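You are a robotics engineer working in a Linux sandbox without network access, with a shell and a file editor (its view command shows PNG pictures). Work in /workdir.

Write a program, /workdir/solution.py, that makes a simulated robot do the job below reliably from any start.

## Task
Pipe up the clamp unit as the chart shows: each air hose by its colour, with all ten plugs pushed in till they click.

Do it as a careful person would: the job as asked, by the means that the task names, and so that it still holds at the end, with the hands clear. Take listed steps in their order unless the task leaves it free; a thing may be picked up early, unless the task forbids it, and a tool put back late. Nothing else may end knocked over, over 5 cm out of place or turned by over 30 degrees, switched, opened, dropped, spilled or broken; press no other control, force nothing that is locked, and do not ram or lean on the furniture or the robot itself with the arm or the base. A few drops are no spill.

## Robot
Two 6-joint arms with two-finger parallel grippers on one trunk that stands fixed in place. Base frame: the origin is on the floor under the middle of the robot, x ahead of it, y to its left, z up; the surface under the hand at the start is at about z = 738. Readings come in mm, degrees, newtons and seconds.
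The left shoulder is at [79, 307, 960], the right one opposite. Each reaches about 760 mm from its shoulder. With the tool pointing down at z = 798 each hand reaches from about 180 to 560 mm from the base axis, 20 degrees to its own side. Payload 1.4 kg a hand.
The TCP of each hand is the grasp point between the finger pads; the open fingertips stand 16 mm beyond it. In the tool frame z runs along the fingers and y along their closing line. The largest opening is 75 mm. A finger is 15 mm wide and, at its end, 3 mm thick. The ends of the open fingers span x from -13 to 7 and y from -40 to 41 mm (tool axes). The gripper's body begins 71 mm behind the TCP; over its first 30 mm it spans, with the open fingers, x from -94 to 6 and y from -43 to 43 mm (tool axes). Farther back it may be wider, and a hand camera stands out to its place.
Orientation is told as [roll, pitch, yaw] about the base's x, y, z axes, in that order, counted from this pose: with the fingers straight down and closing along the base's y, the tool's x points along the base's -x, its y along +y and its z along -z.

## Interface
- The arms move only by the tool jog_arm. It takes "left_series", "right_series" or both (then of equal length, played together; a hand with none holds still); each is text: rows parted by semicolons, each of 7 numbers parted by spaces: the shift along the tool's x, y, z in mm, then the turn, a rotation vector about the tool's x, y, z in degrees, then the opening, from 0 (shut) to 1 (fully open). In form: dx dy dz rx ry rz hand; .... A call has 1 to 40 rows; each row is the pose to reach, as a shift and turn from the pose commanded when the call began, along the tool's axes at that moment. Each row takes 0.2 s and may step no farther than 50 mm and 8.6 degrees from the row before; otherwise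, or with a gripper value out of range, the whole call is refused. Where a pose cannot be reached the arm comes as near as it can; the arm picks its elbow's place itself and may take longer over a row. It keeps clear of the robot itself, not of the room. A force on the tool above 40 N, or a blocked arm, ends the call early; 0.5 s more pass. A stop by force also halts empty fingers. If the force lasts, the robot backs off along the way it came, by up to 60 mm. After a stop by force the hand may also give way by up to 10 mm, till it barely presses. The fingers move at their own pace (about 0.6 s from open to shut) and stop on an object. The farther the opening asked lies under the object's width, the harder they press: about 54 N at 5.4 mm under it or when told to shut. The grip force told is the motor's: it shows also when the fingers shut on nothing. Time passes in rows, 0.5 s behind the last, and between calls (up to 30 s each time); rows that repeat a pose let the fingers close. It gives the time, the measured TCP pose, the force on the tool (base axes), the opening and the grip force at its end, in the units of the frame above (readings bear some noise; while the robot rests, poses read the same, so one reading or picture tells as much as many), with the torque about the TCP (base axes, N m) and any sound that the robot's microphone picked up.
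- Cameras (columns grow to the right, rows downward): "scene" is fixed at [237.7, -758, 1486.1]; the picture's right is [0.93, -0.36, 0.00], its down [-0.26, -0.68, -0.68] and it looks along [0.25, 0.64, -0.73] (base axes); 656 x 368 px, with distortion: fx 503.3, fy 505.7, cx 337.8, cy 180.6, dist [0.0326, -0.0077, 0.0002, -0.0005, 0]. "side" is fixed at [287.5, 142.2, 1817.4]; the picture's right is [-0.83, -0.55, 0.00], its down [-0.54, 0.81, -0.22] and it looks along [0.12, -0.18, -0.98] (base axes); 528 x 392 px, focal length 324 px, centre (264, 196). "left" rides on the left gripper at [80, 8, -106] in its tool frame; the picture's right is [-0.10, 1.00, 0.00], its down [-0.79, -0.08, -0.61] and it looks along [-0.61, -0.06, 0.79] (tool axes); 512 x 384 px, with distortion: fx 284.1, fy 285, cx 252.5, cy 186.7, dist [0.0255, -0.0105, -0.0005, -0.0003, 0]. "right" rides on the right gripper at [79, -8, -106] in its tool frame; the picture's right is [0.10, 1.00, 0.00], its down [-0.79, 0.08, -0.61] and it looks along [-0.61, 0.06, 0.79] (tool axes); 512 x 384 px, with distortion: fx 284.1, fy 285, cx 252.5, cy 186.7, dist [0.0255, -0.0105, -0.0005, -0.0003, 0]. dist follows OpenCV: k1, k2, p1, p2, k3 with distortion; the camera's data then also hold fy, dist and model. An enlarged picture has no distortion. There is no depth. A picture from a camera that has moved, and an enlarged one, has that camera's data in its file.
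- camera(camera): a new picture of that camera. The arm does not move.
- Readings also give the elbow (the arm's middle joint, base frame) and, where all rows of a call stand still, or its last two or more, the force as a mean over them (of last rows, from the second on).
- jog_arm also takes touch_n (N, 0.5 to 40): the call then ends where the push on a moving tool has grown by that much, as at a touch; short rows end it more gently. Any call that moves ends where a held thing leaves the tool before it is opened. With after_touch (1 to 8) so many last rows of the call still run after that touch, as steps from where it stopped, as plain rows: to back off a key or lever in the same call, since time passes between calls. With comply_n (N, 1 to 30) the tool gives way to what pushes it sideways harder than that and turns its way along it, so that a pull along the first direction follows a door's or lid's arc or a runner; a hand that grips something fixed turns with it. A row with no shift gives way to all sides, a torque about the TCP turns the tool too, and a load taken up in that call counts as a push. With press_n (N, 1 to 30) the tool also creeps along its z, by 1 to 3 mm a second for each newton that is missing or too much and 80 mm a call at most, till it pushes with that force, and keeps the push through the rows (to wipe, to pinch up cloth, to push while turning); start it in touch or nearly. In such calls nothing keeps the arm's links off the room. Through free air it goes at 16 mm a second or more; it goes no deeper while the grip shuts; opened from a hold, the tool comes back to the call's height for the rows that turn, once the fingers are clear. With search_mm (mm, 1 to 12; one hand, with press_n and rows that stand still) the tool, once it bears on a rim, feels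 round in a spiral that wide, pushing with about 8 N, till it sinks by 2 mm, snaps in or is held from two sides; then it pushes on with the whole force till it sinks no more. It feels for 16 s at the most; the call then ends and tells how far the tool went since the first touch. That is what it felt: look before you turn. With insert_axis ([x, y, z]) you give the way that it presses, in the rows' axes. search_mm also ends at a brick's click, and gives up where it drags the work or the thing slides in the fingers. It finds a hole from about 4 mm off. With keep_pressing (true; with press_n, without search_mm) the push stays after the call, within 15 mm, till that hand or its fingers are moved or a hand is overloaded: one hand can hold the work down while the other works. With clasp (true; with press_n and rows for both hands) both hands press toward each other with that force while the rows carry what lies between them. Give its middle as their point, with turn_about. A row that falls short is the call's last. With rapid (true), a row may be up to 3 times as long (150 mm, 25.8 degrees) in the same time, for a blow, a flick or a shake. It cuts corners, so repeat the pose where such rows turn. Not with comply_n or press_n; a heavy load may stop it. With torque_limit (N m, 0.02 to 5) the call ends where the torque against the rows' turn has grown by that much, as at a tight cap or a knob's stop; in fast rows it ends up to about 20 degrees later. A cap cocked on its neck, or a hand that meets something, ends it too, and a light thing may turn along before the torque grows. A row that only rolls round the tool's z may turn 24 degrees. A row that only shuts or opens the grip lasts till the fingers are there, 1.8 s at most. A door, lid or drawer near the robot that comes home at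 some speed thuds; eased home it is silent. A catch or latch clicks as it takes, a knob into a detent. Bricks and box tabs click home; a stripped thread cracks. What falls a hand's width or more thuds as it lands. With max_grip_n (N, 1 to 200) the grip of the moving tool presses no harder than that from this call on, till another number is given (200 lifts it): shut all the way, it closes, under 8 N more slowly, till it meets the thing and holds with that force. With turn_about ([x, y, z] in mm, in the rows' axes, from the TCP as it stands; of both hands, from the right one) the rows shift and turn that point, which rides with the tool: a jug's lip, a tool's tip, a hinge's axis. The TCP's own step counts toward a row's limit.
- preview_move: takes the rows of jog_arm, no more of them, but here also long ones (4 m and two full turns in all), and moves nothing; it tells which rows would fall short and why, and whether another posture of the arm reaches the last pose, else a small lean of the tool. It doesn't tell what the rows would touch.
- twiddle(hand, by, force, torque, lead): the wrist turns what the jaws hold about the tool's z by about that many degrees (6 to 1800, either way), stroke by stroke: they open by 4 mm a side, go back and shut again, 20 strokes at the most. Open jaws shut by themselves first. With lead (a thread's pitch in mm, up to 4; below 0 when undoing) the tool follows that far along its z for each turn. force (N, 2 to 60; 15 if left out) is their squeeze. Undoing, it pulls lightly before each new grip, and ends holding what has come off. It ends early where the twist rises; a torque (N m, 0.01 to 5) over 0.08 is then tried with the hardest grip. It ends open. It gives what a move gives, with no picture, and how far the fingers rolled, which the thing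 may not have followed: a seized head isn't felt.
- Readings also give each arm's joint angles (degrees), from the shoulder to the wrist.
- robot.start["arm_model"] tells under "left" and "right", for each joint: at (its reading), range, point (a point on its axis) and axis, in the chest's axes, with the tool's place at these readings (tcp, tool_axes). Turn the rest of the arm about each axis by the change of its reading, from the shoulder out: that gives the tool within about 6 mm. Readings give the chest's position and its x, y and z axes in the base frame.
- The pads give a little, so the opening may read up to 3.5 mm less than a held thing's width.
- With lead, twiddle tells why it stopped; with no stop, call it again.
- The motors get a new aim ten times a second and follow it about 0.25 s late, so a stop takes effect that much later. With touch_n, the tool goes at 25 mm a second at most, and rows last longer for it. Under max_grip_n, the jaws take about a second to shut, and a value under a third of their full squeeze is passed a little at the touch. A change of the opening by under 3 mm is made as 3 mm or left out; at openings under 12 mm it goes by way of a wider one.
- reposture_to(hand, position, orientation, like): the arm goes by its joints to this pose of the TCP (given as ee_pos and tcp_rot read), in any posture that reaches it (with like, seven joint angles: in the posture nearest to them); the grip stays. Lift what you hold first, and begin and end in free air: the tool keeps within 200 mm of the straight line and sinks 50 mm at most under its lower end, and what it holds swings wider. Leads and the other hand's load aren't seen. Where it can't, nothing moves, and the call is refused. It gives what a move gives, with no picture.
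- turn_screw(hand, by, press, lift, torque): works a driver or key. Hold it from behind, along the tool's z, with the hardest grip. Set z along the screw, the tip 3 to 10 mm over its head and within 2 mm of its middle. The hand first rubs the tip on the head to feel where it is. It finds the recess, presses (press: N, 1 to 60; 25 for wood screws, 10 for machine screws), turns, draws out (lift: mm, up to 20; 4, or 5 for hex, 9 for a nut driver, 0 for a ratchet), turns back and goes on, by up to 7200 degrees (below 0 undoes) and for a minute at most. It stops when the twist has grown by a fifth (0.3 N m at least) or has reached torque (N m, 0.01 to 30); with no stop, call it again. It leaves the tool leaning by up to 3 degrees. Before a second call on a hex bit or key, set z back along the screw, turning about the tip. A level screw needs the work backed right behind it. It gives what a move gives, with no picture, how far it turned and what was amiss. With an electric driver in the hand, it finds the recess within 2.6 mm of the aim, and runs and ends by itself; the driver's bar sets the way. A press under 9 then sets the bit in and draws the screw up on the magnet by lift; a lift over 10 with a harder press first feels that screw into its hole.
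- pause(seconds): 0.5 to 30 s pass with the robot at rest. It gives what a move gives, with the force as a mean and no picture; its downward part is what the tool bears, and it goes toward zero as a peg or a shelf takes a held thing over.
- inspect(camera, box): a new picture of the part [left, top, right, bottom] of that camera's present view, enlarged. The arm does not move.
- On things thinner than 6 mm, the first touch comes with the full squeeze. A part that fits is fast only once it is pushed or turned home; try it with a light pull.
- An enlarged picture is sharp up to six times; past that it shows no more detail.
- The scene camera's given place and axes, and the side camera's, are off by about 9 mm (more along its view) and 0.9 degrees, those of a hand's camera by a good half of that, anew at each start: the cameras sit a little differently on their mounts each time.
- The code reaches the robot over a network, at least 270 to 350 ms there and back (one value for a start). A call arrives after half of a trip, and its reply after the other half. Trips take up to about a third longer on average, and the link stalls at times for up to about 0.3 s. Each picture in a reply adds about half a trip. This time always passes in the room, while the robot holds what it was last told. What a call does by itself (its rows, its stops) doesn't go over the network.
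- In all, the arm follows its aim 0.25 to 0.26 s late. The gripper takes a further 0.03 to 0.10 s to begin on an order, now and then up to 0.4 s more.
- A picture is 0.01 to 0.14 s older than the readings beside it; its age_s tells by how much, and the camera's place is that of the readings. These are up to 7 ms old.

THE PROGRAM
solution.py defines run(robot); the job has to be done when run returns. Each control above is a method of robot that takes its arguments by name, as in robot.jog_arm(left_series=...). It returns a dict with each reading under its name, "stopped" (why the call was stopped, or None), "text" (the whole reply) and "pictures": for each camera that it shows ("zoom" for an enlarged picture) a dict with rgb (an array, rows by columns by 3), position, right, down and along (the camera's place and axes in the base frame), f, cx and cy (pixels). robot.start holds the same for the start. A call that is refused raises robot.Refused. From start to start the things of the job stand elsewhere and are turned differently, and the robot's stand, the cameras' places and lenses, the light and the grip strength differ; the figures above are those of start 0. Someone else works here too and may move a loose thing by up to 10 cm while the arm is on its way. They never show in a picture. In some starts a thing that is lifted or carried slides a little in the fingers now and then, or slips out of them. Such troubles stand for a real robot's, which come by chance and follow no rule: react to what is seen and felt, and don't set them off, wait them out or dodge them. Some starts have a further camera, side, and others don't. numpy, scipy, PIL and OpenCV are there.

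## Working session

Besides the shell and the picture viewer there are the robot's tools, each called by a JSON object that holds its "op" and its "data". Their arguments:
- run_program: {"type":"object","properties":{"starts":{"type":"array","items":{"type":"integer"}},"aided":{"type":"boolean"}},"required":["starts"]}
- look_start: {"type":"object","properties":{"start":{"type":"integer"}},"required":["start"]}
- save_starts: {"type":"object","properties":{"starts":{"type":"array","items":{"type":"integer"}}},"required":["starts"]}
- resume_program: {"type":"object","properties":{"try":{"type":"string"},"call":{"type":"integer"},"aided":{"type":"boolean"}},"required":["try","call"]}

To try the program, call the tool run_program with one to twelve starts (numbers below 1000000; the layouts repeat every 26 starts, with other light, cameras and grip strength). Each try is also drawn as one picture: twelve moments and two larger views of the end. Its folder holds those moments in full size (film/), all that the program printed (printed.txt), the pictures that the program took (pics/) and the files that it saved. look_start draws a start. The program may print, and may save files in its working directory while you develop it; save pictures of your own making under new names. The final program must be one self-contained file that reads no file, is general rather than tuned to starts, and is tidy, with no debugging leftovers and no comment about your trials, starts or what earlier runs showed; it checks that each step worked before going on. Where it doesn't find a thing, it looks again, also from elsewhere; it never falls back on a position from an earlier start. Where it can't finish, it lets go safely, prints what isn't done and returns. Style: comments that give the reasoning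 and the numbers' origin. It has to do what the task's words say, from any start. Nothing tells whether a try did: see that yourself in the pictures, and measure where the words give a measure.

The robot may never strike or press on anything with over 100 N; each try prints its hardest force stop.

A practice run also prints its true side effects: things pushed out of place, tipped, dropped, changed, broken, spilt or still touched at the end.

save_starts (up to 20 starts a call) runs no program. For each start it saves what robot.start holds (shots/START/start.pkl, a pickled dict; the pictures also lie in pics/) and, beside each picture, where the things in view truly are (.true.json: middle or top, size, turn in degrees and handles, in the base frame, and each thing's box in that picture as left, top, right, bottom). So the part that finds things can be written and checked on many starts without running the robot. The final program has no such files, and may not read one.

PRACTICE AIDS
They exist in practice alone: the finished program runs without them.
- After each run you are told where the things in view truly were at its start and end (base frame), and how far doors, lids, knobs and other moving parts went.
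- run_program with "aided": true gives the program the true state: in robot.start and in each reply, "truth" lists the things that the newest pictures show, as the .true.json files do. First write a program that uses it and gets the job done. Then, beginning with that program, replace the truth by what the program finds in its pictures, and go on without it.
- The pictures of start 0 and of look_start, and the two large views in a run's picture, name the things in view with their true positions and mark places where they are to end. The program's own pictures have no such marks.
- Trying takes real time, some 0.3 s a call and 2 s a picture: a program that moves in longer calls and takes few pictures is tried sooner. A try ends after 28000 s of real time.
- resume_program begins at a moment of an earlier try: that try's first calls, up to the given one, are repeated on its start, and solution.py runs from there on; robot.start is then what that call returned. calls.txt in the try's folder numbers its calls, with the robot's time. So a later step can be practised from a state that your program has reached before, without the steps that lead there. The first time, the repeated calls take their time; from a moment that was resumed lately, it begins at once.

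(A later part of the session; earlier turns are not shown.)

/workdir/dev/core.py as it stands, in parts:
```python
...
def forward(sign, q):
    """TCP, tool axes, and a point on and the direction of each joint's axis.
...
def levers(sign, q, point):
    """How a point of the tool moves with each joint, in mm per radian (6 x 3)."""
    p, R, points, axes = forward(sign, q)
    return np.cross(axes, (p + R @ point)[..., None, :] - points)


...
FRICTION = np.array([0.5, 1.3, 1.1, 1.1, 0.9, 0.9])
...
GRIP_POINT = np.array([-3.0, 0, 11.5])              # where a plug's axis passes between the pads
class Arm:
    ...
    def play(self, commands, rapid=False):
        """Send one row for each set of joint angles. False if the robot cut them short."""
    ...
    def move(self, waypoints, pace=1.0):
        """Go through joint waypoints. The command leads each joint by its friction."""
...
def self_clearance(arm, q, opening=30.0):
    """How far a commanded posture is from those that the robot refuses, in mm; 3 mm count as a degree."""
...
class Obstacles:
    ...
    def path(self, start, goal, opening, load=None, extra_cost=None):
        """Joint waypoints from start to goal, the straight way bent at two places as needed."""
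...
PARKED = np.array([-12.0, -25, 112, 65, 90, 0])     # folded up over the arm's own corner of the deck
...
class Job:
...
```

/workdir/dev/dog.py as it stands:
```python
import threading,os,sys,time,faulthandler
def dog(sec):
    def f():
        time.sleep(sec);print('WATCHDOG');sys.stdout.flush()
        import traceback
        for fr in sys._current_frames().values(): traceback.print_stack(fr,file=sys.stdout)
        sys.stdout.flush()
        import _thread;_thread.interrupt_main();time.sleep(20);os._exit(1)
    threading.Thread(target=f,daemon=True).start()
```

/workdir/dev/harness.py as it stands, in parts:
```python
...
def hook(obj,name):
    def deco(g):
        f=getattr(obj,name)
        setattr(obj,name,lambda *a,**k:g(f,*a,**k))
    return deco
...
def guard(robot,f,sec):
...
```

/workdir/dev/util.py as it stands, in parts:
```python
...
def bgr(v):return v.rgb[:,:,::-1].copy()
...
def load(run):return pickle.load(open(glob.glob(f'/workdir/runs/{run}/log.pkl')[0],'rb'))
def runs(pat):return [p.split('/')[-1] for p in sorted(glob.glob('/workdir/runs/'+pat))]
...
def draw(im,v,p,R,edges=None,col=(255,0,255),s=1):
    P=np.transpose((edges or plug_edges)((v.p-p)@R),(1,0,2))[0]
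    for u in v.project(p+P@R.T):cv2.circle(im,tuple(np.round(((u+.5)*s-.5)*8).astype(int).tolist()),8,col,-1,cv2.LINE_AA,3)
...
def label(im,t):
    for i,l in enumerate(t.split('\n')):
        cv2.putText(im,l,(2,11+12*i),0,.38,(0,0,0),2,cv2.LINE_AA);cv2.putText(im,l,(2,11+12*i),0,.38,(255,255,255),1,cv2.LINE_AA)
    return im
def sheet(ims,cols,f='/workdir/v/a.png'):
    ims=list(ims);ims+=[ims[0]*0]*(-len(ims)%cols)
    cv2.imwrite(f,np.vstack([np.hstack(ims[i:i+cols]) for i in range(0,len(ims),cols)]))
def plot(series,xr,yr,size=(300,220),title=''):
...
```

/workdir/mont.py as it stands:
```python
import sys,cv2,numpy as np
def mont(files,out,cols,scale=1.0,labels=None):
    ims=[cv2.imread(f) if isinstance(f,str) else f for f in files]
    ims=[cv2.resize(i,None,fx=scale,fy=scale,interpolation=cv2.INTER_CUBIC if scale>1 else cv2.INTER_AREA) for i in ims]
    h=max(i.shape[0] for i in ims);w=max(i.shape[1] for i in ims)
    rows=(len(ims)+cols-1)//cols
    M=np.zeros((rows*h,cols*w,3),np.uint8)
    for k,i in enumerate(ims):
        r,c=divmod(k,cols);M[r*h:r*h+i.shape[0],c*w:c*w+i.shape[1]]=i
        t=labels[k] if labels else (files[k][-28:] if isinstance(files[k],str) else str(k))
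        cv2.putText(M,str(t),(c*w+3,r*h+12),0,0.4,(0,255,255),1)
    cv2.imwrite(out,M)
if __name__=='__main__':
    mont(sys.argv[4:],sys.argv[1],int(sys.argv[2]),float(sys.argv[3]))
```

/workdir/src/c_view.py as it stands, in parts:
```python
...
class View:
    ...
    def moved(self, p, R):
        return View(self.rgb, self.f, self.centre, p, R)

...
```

```bash
cd /workdir; cat > solution.py <<'E'
import sys;sys.path.insert(0,'/workdir/dev')
from harness import *
RAW=[]
@hook(core.Arm,'read')
def _(f,arm,r):
    f(arm,r);arm.raw=np.r_[np.delete(r[arm.side+'_joint angles'],2),r[arm.side+'_ee_pos'],r[arm.side+'_tcp_rot'],r['chest position'],np.ravel(r['chest axes'])]
def main(robot,keep):
    job=Job(robot);a=job.arms[1];D=keep['D']=[]
    q0=np.array([25,22,112,8,110,20.]);a.move([q0]);a.play([q0]*8)
    r=robot.inspect(camera='right',box=[0,0,100,75]);print({k:v for k,v in r.items() if k not in('pictures','truth','text')},{k:v for k,v in r['pictures']['zoom'].items() if k!='rgb'})
    def do(tag,rows,**k):a.play(rows,rapid=True);D.append((tag,q0,np.array(rows)-q0,a.q-q0,a.force,a.raw))
    for i in range(10):do('still',[q0])
    for u in np.r_[np.arange(0,2.5,.25),np.arange(2.5,-2.5,-.25),np.arange(-2.5,1.5,.25)]:do('slow',[q0+u*FRICTION]*3)
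    rng=np.random.default_rng(1)
    for i in range(50):
        t=a.q+rng.uniform(-2.2,2.2,6)*FRICTION-.2*(a.q-q0)
        do('ramp',list(np.linspace(a.command,t,4)[1:])+[t]*3);do('rest',[t]*2) if i<12 else 0
def run(robot):guard(robot,main,700)
E
```

```text
(no output)
```

{"op": "run_program", "data": {"starts": [17], "aided": true}}

```text
start 17: the program ran to its end; ended at 203 s after 123 calls; force stops 0; side effects: none; picture: runs/021_start17/film.png
truly, at the start (base frame, mm): black air hose middle [638.0, -160.0, 749.0]; black hose plug middle [664.0, 4.0, 752.0], turned -18.0 degrees; black hose plug middle [610.0, -324.0, 752.0], turned -23.0 degrees; blue air hose middle [676.0, -74.0, 749.0]; blue hose plug middle [704.0, 90.0, 752.0], turned 39.0 degrees; blue hose plug middle [648.0, -237.0, 752.0], turned 6.0 degrees; red air hose middle [689.0, -129.0, 750.0]; red hose plug middle [684.0, 37.0, 752.0], turned -86.0 degrees; red hose plug middle [680.0, -294.0, 752.0], turned 6.0 degrees; yellow air hose middle [731.0, 5.0, 749.0]; yellow hose plug middle [732.0, 171.0, 752.0], turned -4.0 degrees; yellow hose plug middle [729.0, -161.0, 752.0], turned -6.0 degrees; green air hose middle [783.0, -144.0, 749.0]; green hose plug middle [815.0, 19.0, 752.0], turned -20.0 degrees; green hose plug middle [752.0, -307.0, 752.0], turned -24.0 degrees
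truly, at the end (base frame, mm): black air hose middle [638.0, -160.0, 749.0]; black hose plug middle [664.0, 4.0, 752.0], turned -18.0 degrees; black hose plug middle [610.0, -324.0, 752.0], turned -23.0 degrees; blue air hose middle [676.0, -74.0, 749.0]; blue hose plug middle [704.0, 90.0, 752.0], turned 39.0 degrees; blue hose plug middle [648.0, -237.0, 752.0], turned 6.0 degrees; red air hose middle [689.0, -129.0, 750.0]; red hose plug middle [684.0, 37.0, 752.0], turned -86.0 degrees; red hose plug middle [680.0, -294.0, 752.0], turned 6.0 degrees; yellow air hose middle [731.0, 5.0, 749.0]; yellow hose plug middle [732.0, 171.0, 752.0], turned -4.0 degrees; yellow hose plug middle [729.0, -161.0, 752.0], turned -6.0 degrees; green air hose middle [783.0, -144.0, 749.0]; green hose plug middle [815.0, 19.0, 752.0], turned -20.0 degrees; green hose plug middle [752.0, -307.0, 752.0], turned -24.0 degrees; hose chart middle [927.0, -150.0, 877.0], turned -100.0 degrees
{'stopped': None, '5.19 times; it has an f, cx and cy of its own': ''} {'position': array([ 355.8, -148.4,  895.8]), 'right': array([-0. ,  1. , -0.1]), 'down': array([0.2, 0.1, 1. ]), 'along': array([ 1. ,  0. , -0.2]), 'f': 1475.1, 'cx': 1291.4, 'cy': 952.5, 'age_s': 0.025}
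seated 0 sim 203 cpu 0 real 105 pics 0
```

```bash
cd /workdir/dev; python3 - <<'E'
from util import *
np.set_printoptions(precision=2,floatmode='fixed',sign=' ')
r=runs('021*')[0]
D=load(r)[1]['D']
S=[x for x in D if x[0]=='still'];print('raw sd',np.std([x[5] for x in S],0)[:15],np.std([x[5] for x in S],0)[15:]*57,'solved sd',np.std([x[3] for x in S],0))
print('told-solved',np.mean([x[5][:6]-x[1]-x[3] for x in D],0),np.std([x[5][:6]-x[1]-x[3] for x in D],0))
for i,x in enumerate(D):
    if x[0]=='rest':print(x[5][:9]-D[i-1][5][:9])
ims=[]
for j in range(6):
    d=[x for x in D if x[0]=='slow'];ims.append(plot([([x[2][-1][j] for x in d],[x[2][-1][j]-x[3][j] for x in d],(255,0,0),1),([x[2][-1][j] for x in d],[x[2][-1][j]-x[5][j]+x[1][j] for x in d],(0,0,255),1)],(-3.5,3.5),(-2,2),(220,220),'j%d lead vs cmd'%(j+1)))
for j in range(6):
    I=[i for i,x in enumerate(D) if x[0]=='ramp']
    ims.append(plot([([D[i][2][-1][j]+D[i][1][j]-D[i-1][5][j] for i in J],[D[i][5][j]-D[i-1][5][j] for i in J],c,0) for J,c in((I[:25],(0,0,255)),(I[25:],(0,150,0)))],(-3.5,3.5),(-2.5,2.5),(220,220),'j%d moved vs lead'%(j+1)))
sheet(ims,6)
E
```

```text
raw sd [ 0.00  0.00  0.00  0.00  0.00  0.00  0.00  0.00  0.00  0.00  0.00  0.00  0.00  0.00  0.00] [ 0.00  0.00  0.00  0.00  0.00  0.00  0.00  0.00  0.00] solved sd [ 0.00  0.00  0.00  0.00  0.00  0.00]
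told-solved [ 0.02 -0.02 -0.03  0.04  0.01  0.02] [ 0.03  0.04  0.05  0.06  0.05  0.04]
[ 0.00  0.00  0.00  0.00  0.00  0.00  0.00  0.00  0.00]
[ 0.00  0.00  0.00  0.00  0.00  0.00  0.10  0.00  0.00]
[ 0.00  0.00  0.00  0.00  0.00  0.00  0.00  0.00  0.00]
[ 0.00  0.00  0.00  0.00  0.00  0.00  0.00  0.00  0.00]
[ 0.00  0.00  0.00  0.00  0.00  0.00  0.00  0.00  0.00]
[ 0.00  0.00  0.00  0.00  0.00  0.00  0.00  0.00  0.00]
[ 0.00  0.00  0.00  0.00  0.00  0.00  0.00  0.00  0.00]
[ 0.00  0.00  0.00  0.00  0.00  0.00  0.00  0.00  0.00]
[ 0.00  0.00  0.00  0.00  0.00  0.00  0.00  0.00 -0.10]
[ 0.00  0.00  0.00  0.10  0.00  0.00  0.00  0.00  0.00]
[ 0.00  0.00  0.00  0.00  0.00  0.00  0.00  0.00  0.00]
[ 0.00  0.00  0.00  0.00  0.00  0.00  0.00  0.00  0.00]
```

View /workdir/v/a.png

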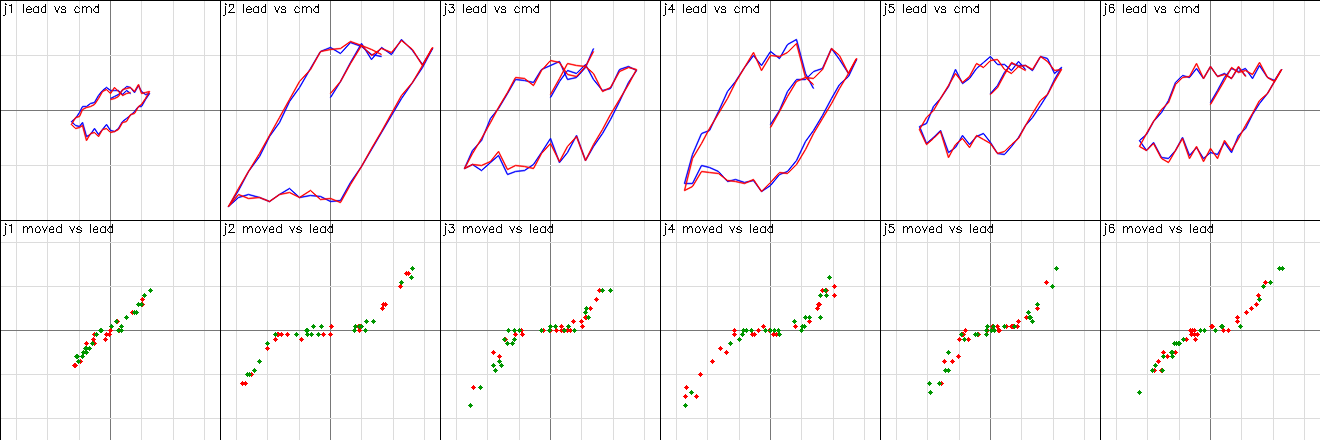

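```bash
cd /workdir/dev; ls ../runs | tail -4; python3 - <<'E'
from util import *
np.set_printoptions(precision=2,floatmode='fixed',sign=' ')
r=runs('021*')[0]
D=load(r)[1]['D']
I=[i for i,x in enumerate(D) if x[0] in('ramp',)]
L=np.array([D[i][2][-1]-D[i-1][3] for i in I]);M=np.array([D[i][3]-D[i-1][3] for i in I]);L0=np.array([D[i-1][2][-1]-D[i-1][3] for i in I])
E=[]
for j in range(6):
    def f(x):
        l=L[:,j];return np.maximum(l-x[0],0)*x[3]+np.minimum(l-x[1],0)*x[3]+x[2]*(np.clip(l,x[1],x[0])-L0[:,j])-M[:,j]
    s=least_squares(f,[FRICTION[j]*.7,-FRICTION[j]*.7,0,1]);stuck=(L[:,j]<s.x[0]-.2)&(L[:,j]>s.x[1]+.2);print(j+1,s.x,'sd all %.3f stuck %.3f'%(s.fun.std(),s.fun[stuck].std()));E.append(s.fun)
E=np.array(E).T;J=levers(1,D[0][1],GRIP_POINT)*np.pi/180
print(J);print('tip sd',(E@J).std(0));print(np.corrcoef(E.T))
for i,x in enumerate(D):
    if x[0]=='slow':print((x[3]-D[i-1][3]),x[2][-1]-x[3],x[5][6:9]-D[i-1][5][6:9])
E
```

```text
019_start3
020_start17
020_start4
021_start17
1 [ 0.29 -0.28  0.14  0.82] sd all 0.068 stuck 0.061
2 [ 1.25 -1.66  0.04  1.00] sd all 0.055 stuck 0.046
3 [ 0.81 -1.11  0.02  1.01] sd all 0.119 stuck 0.074
4 [ 0.93 -0.97  0.03  0.89] sd all 0.128 stuck 0.087
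5 [ 1.04 -0.77  0.06  1.18] sd all 0.121 stuck 0.075
6 [ 0.67 -0.67  0.01  0.86] sd all 0.087 stuck 0.072
[[-2.62  7.59  0.00]
 [-1.58 -0.74 -7.64]
 [-5.45 -2.54 -5.92]
 [-3.44 -1.60 -2.11]
 [ 0.80 -2.93  0.65]
 [ 0.04  0.71 -0.03]]
tip sd [ 0.68  0.59  0.76]
[[ 1.00  0.02  0.16 -0.19  0.44  0.37]
 [ 0.02  1.00 -0.11  0.16  0.21 -0.07]
 [ 0.16 -0.11  1.00 -0.32  0.02  0.10]
 [-0.19  0.16 -0.32  1.00  0.02 -0.11]
 [ 0.44  0.21  0.02  0.02  1.00  0.18]
 [ 0.37 -0.07  0.10 -0.11  0.18  1.00]]
[ 0.00  0.00  0.00  0.00  0.00  0.00] [ 0.22  0.24  0.23 -0.25  0.32  0.14] [ 0.00  0.00  0.00]
[ 0.10  0.03 -0.03  0.03  0.09  0.01] [ 0.25  0.53  0.53 -0.01  0.45  0.36] [-0.20  0.50 -0.10]
[ 0.08 -0.02  0.09 -0.07 -0.02 -0.02] [ 0.30  0.88  0.72  0.34  0.69  0.60] [-0.40  0.50 -0.20]
[ 0.05 -0.03  0.33  0.05  0.06  0.07] [ 0.37  1.23  0.66  0.56  0.86  0.76] [-2.00 -0.60 -1.80]
[ 0.06  0.62  0.11  0.28  0.27  0.27] [ 0.43  0.93  0.83  0.56  0.81  0.71] [-2.40 -1.20 -5.60]
[ 0.14  0.10  0.54  0.12  0.23  0.18] [ 0.41  1.15  0.57  0.71  0.81  0.76] [-3.70 -1.10 -3.90]
[ 0.20  0.46  0.48  0.22  0.31  0.41] [ 0.33  1.02  0.37  0.76  0.73  0.58] [-4.40 -1.00 -6.20]
[ 0.01  0.06  0.25 -0.09 -0.03 -0.01] [ 0.45  1.29  0.39  1.13  0.98  0.82] [-1.20 -0.40 -1.60]
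[ 0.23  0.52 -0.08  0.48  0.26  0.44] [ 0.34  1.10  0.75  0.92  0.95  0.60] [-2.50  0.30 -4.00]
[ 0.18  0.59  0.23  0.52  0.50  0.28] [ 0.29  0.83  0.80  0.67  0.67  0.54] [-4.20 -1.90 -6.00]
[ 0.10  0.02  0.34  0.02  0.12  0.02] [ 0.31  1.13  0.73  0.93  0.78  0.74] [-2.20 -0.60 -1.90]
[-0.01  0.02 -0.06  0.03 -0.01 -0.01] [ 0.20  0.79  0.51  0.62  0.57  0.53] [ 0.20  0.00  0.10]
[ 0.01 -0.05  0.07 -0.12  0.04 -0.01] [ 0.07  0.52  0.16  0.47  0.30  0.32] [ 0.10  0.00  0.20]
[-0.14 -0.03  0.05 -0.03 -0.02 -0.03] [ 0.08  0.22 -0.16  0.22  0.09  0.13] [ 0.20 -1.00  0.00]
[-0.02 -0.02 -0.03  0.04 -0.01 -0.02] [-0.03 -0.08 -0.41 -0.09 -0.12 -0.08] [ 0.10 -0.10  0.20]
[-0.05 -0.00 -0.02  0.00 -0.07  0.03] [-0.10 -0.40 -0.66 -0.37 -0.28 -0.33] [ 0.20 -0.10  0.10]
[-0.08 -0.01 -0.04 -0.08 -0.01 -0.10] [-0.14 -0.72 -0.90 -0.57 -0.50 -0.46] [ 0.70 -0.40  0.40]
[-0.06 -0.02 -0.72  0.06 -0.06  0.09] [-0.21 -1.02 -0.46 -0.90 -0.66 -0.77] [ 4.00  1.70  3.80]
[-0.00 -0.03  0.02 -0.08 -0.09 -0.42] [-0.33 -1.31 -0.76 -1.10 -0.80 -0.58] [ 0.10  0.00  0.20]
[-0.08  0.00 -0.10 -0.22 -0.24  0.00] [-0.38 -1.64 -0.94 -1.16 -0.79 -0.80] [ 1.30  0.70  0.70]
[-0.14 -0.32 -0.70 -0.07 -0.43 -0.26] [-0.36 -1.65 -0.51 -1.36 -0.58 -0.77] [ 4.70  2.20  5.90]
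[-0.24 -0.41 -0.02 -0.17 -0.38 -0.13] [-0.25 -1.56 -0.77 -1.47 -0.42 -0.87] [ 1.70 -0.10  3.20]
[-0.03 -0.33 -0.07 -0.48 -0.17 -0.43] [-0.34 -1.55 -0.97 -1.27 -0.47 -0.66] [ 2.50  1.10  3.60]
[-0.03 -0.30 -0.16 -0.24 -0.07 -0.07] [-0.43 -1.58 -1.09 -1.30 -0.63 -0.82] [ 2.20  0.90  3.50]
[-0.23 -0.49 -0.26 -0.33 -0.40 -0.56] [-0.33 -1.42 -1.11 -1.25 -0.46 -0.49] [ 3.50  0.50  5.50]
[-0.02 -0.21 -0.21 -0.24 -0.00  0.02] [-0.44 -1.53 -1.17 -1.29 -0.68 -0.73] [ 2.30  0.90  3.30]
[-0.10 -0.20 -0.62 -0.45 -0.13 -0.08] [-0.46 -1.65 -0.82 -1.11 -0.77 -0.88] [ 5.20  1.90  6.00]
[-0.37 -0.40 -0.16 -0.35 -0.63 -0.25] [-0.22 -1.58 -0.94 -1.04 -0.37 -0.85] [ 3.00 -0.10  4.40]
[-0.05 -0.38 -0.12 -0.32 -0.09 -0.50] [-0.30 -1.52 -1.09 -0.99 -0.50 -0.58] [ 2.20  0.50  4.30]
[-0.14 -0.27 -0.38  0.05 -0.11 -0.07] [-0.28 -1.58 -0.99 -1.32 -0.61 -0.73] [ 2.40  0.10  4.20]
[-0.20 -0.17 -0.20 -0.27 -0.55 -0.41] [-0.21 -1.74 -1.06 -1.33 -0.28 -0.55] [ 2.20  0.60  2.90]
[ 0.07  0.04 -0.06 -0.25  0.18  0.11] [-0.15 -1.45 -0.73 -0.80 -0.24 -0.43] [ 1.00  0.60  0.70]
[ 0.00 -0.03  0.10 -0.10 -0.09 -0.01] [-0.03 -1.10 -0.55 -0.43  0.08 -0.19] [-0.20  0.20 -0.20]
[ 0.03  0.06 -0.13  0.21  0.08  0.06] [ 0.07 -0.84 -0.14 -0.36  0.22 -0.03] [-0.10  0.00 -0.10]
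[ 0.12 -0.04  0.10 -0.06  0.02  0.02] [ 0.07 -0.47  0.03 -0.03  0.43  0.17] [-0.60  0.80 -0.20]
[ 0.07  0.06 -0.01 -0.09 -0.09 -0.10] [ 0.13 -0.21  0.31  0.34  0.74  0.50] [ 0.00  0.80 -0.30]
[ 0.11 -0.06  0.03  0.09  0.48  0.09] [ 0.14  0.17  0.56  0.53  0.48  0.63] [-0.30 -0.60  0.30]
[-0.00  0.07  0.28  0.03  0.13  0.26] [ 0.27  0.42  0.55  0.77  0.58  0.60] [-1.50 -0.90 -2.30]
[ 0.02 -0.02  0.32  0.05  0.04  0.05] [ 0.37  0.77  0.50  1.00  0.76  0.77] [-1.80 -0.70 -1.90]
[ 0.07  0.02  0.02  0.46  0.12  0.41] [ 0.43  1.08  0.75  0.82  0.87  0.58] [-1.70 -0.20 -1.20]
[ 0.19  0.25  0.21  0.02  0.11  0.00] [ 0.36  1.15  0.82  1.07  0.98  0.80] [-1.90  0.50 -3.20]
[ 0.11  0.44  0.19  0.40  0.37  0.40] [ 0.37  1.03  0.90  0.94  0.83  0.63] [-2.90 -1.20 -5.20]
[ 0.13  0.13  0.61  0.02  0.22  0.18] [ 0.37  1.23  0.57  1.20  0.84  0.67] [-3.60 -1.10 -4.50]
[ 0.20  0.39  0.24  0.18  0.33  0.32] [ 0.29  1.17  0.60  1.29  0.73  0.58] [-2.70 -0.30 -4.50]
[ 0.06  0.48  0.08  0.90  0.07  0.02] [ 0.36  1.01  0.79  0.67  0.89  0.78] [-4.30 -1.70 -5.80]
[ 0.17  0.36 -0.06  0.54  0.36  0.38] [ 0.31  0.98  1.12  0.40  0.75  0.63] [-2.20 -0.40 -3.10]
```

```bash
cd /workdir/dev; cut -c1-170 ../runs/019_start12/trace.txt | grep -v "move go<calibrate" | head -14; grep -A3 -B3 "cannot be taken" ../runs/019_start0/trace.txt | cut -c1-170 | grep -E "choose|look|move go"; sed -n '/green hose to 4/,+12p' ../runs/019_start3/trace.txt | cut -c1-200; cat >> util.py <<'E'
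class Fake:
    def __init__(s,side,model,q=PARKED):s.side=side;s.sign=1 if side=='right' else -1;s.model=model;s.q=q;s.opening=s.width=32
def thaw(K,i):
    job=Job.__new__(Job);d=K['jobs'][i];job.__dict__.update(d)
    job.arms=[Fake(s,K[s],q) for s,q,w in d['armstate']];job.workers=[a for a,x in zip(job.arms,d['armstate']) if x[2]];return job
def pic(run,ph):
    v=ph['view'];v.tints={};v.rgb=cv2.imread(glob.glob(f"/workdir/runs/{run}/pics/{ph['call']:03d}_zoom.png")[0])[:,:,::-1].copy();return v
def shown(run,PH,i,s=1,fits=True):
    ph=PH[i];v=pic(run,ph);im=cv2.resize(bgr(v),None,fx=s,fy=s,interpolation=cv2.INTER_AREA if s<1 else cv2.INTER_CUBIC);t='%s #%d c%d %s'%(run[9:],i,ph['call'],ph['tag'][:22])
    for kind,vp,vR,p,R,sc,c in ph['fits']:
        if fits:draw(im,v.moved(vp,vR),p,R,port_edges if kind=='port' else None,s=s)
        t+='\n%s %.2f'%(c or kind,sc)
    return label(im,t)
E
python3 - <<'E'
from util import *
PH,K=load('019_start3');job=thaw(K,0);a=job.arms[1]
for c in K['calls']:
    if c['n'] in(121,122,123,125,127,138,140,143):print(c['n'],self_clearance(a,c['cmd']),forward(1,c['cmd'][-1])[0],forward(1,c['q'])[1][:,2])
I=[i for i,p in enumerate(PH) if p['call'] in(104,113,137)]
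sheet([shown('019_start3',PH,i,1.8)[:,230:690] for i in I],3)
E
```

```text
  3     4    move go<park<prepare 1 l [-12. -26. 111.  65.  90.  -0.] [-78. 344. 303.] err [ 0.  -2.6  5.9]
  4     6    move go<park<prepare 1 r [-12. -26. 112.  66.  89.  -1.] [ -81. -345.  303.] err [-3.1  1.6  5.9]
  9    14    move go<search_unit<calibrate 1 l [  52.   16.   71.   82.  118. -109.] [-73.  16. 346.] err [-1.8  0.   1.4]
 27    51    move go<park<prepare 1 l [-12. -26. 112.  65.  90.   1.] [-176.  253.  292.] err [-0.6 -2.5  4. ]
 28    54    move go<search_unit<calibrate 1 r [29.  8. 79. 73. 83. 27.] [-121. -150.  315.] err [-5.1  2.6  1.4]
 46    89    move go<park<prepare 1 r [-12. -26. 111.  65.  90.  -1.] [-189. -437.  289.] err [-0.1 -0.7  4.8]
 65    89  survey black ['p[ 168.7 -231.4    8.1] tilt 90 az -89 s0.78', 'p[164.2  91.2   8.2] tilt 90 az 91 s0.74']
 65    89  survey red ['p[ 252.3 -267.4    8.3] tilt 90 az -83 s0.93', 'p[227.1  55.    8.6] tilt 90 az 90 s0.73']
 65    89  survey blue ['p[195.5 -98.1   8.8] tilt 91 az -95 s0.88', 'p[220.4 224.9   9.2] tilt 90 az 85 s0.80']
 65    89  survey yellow ['p[264.5 -53.1   8.6] tilt 91 az -89 s0.84', 'p[262.6 270.2   8.7] tilt 90 az 88 s0.83']
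 65    89  survey green ['p[ 286.6 -166.5    8.7] tilt 90 az -83 s0.86', 'p[277.1 154.6   8. ] tilt 90 az 86 s0.68']
 66    89 ## y", line 1463, in work
    self.step()
    ~~~~~~~~~^^
174   330    move go<take<step 1 r [ 9. 51. 72. 63. 82. 18.] [ 36. -42.  70.] err [ 4.6 -5.8  3.5]
175   330    look #108 p[ 18.  -25.8  18.8] tilt 78 az 170 s0.57 in tool [17.8  8.5 42.9]
207   362    move go<survey<step 1 r [ 0. 39. 51. 79. 95. 21.] [  97. -141.  249.] err [ 3.6 -3.9  4.9]
209   365    move go<park<survey 1 r [-13. -27. 112.  65.  90.  -0.] [-125. -205.  315.] err [-3.2 -2.4  7. ]
227   407    move go<take<step 1 r [ 8. 59. 62. 74. 75. 13.] [ 29. -40.  67.] err [ 0.2 -1.9  0.8]
228   407    look #148 p[ 15.4 -22.9  18.6] tilt 81 az 171 s0.52 in tool [ 5.3  7.  41. ]
261   412  choose cost 22 slant 62 [ -6.  74.  49.  44. 117. -94.]
262   445    move go<take<step 3 r [ -5.  66.  55.  46. 117. -92.] [ 202. -301.   66.] err [ 2.8 -0.2  7.4]
263   445    look #180 p[ 210.7 -314.2    6.5] tilt 90 az -91 s0.88 in tool [-12.3   7.2  47.3]
269   449  choose cost 25 slant 62 [ -6.  82.  31.  59. 117. -94.]
341   622    move go<take<step 1 r [ 19.  73.  40.  65. 122. -70.] [175. -80.  66.] err [ 1.2 -3.3  8.7]
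342   622    look #223 p[188.7 -87.2   9.6] tilt 90 az -93 s0.89 in tool [-17.5   2.9  43.6]
270   442 ## green hose to 4, right arm
271   457    move go<take<step 3 r [ 12.  71.  46.  43.  64. 111.] [288.  66.  61.] err [ 1.2 -6.2  2.3]
272   457    look #172 p[301.   89.5   7.5] tilt 90 az 87 s0.83 in tool [-4.8  2.9 47.6]
273   460    move go<take<step 3 r [ 14.  73.  40.  47.  68. 114.] [294.  76.  66.] err [ 2.6 -1.4  8.7]
274   460    look #173 p[299.8  93.4   8.9] tilt 90 az 88 s0.86 in tool [-8.1 -6.3 46.8]
275   465    settle err [ 3.3 -1.2  7.8] [-0.04, -1.16, 0.54, -0.11, 0.84, -0.18]
276   465    look #174 p[300.5  92.3   8.9] tilt 90 az 88 s0.86 in tool [-3.7 -4.3  6.1]
277   470    settle err [4.1 1.2 7.5] [0.01, -0.58, -0.15, -0.48, 0.26, -0.0]
278   470    look #175 p[300.7  91.5   8.8] tilt 90 az 88 s0.87 in tool [-5.5 -5.5  4.5]
279   474    settle err [3.7 2.3 7.5] [0.01, -0.59, 0.15, -0.99, -0.26, 0.11]
280   474    look #176 p[300.3  91.7   8.7] tilt 90 az 88 s0.87 in tool [-5.7 -5.8  4.3]
281   476 ##   !call 281 jog_arm {'stopped': 'stopped in row 1 (right hand): the force on the tool passed its limit at 40 N (the readings are from after the stop); the commanded pose is now the measur
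282   477 ## the fingers do not hold the green plug: they are 0.0 mm apartTraceback (most recent call last):
  File "<stdin>", line 2, in <module>
  File "/workdir/dev/util.py", line 18, in load
    def load(run):return pickle.load(open(glob.glob(f'/workdir/runs/{run}/log.pkl')[0],'rb'))
                                          ~~~~~~~~~~~~~~~~~~~~~~~~~~~~~~~~~~~~~~~~~^^^
IndexError: list index out of range
```

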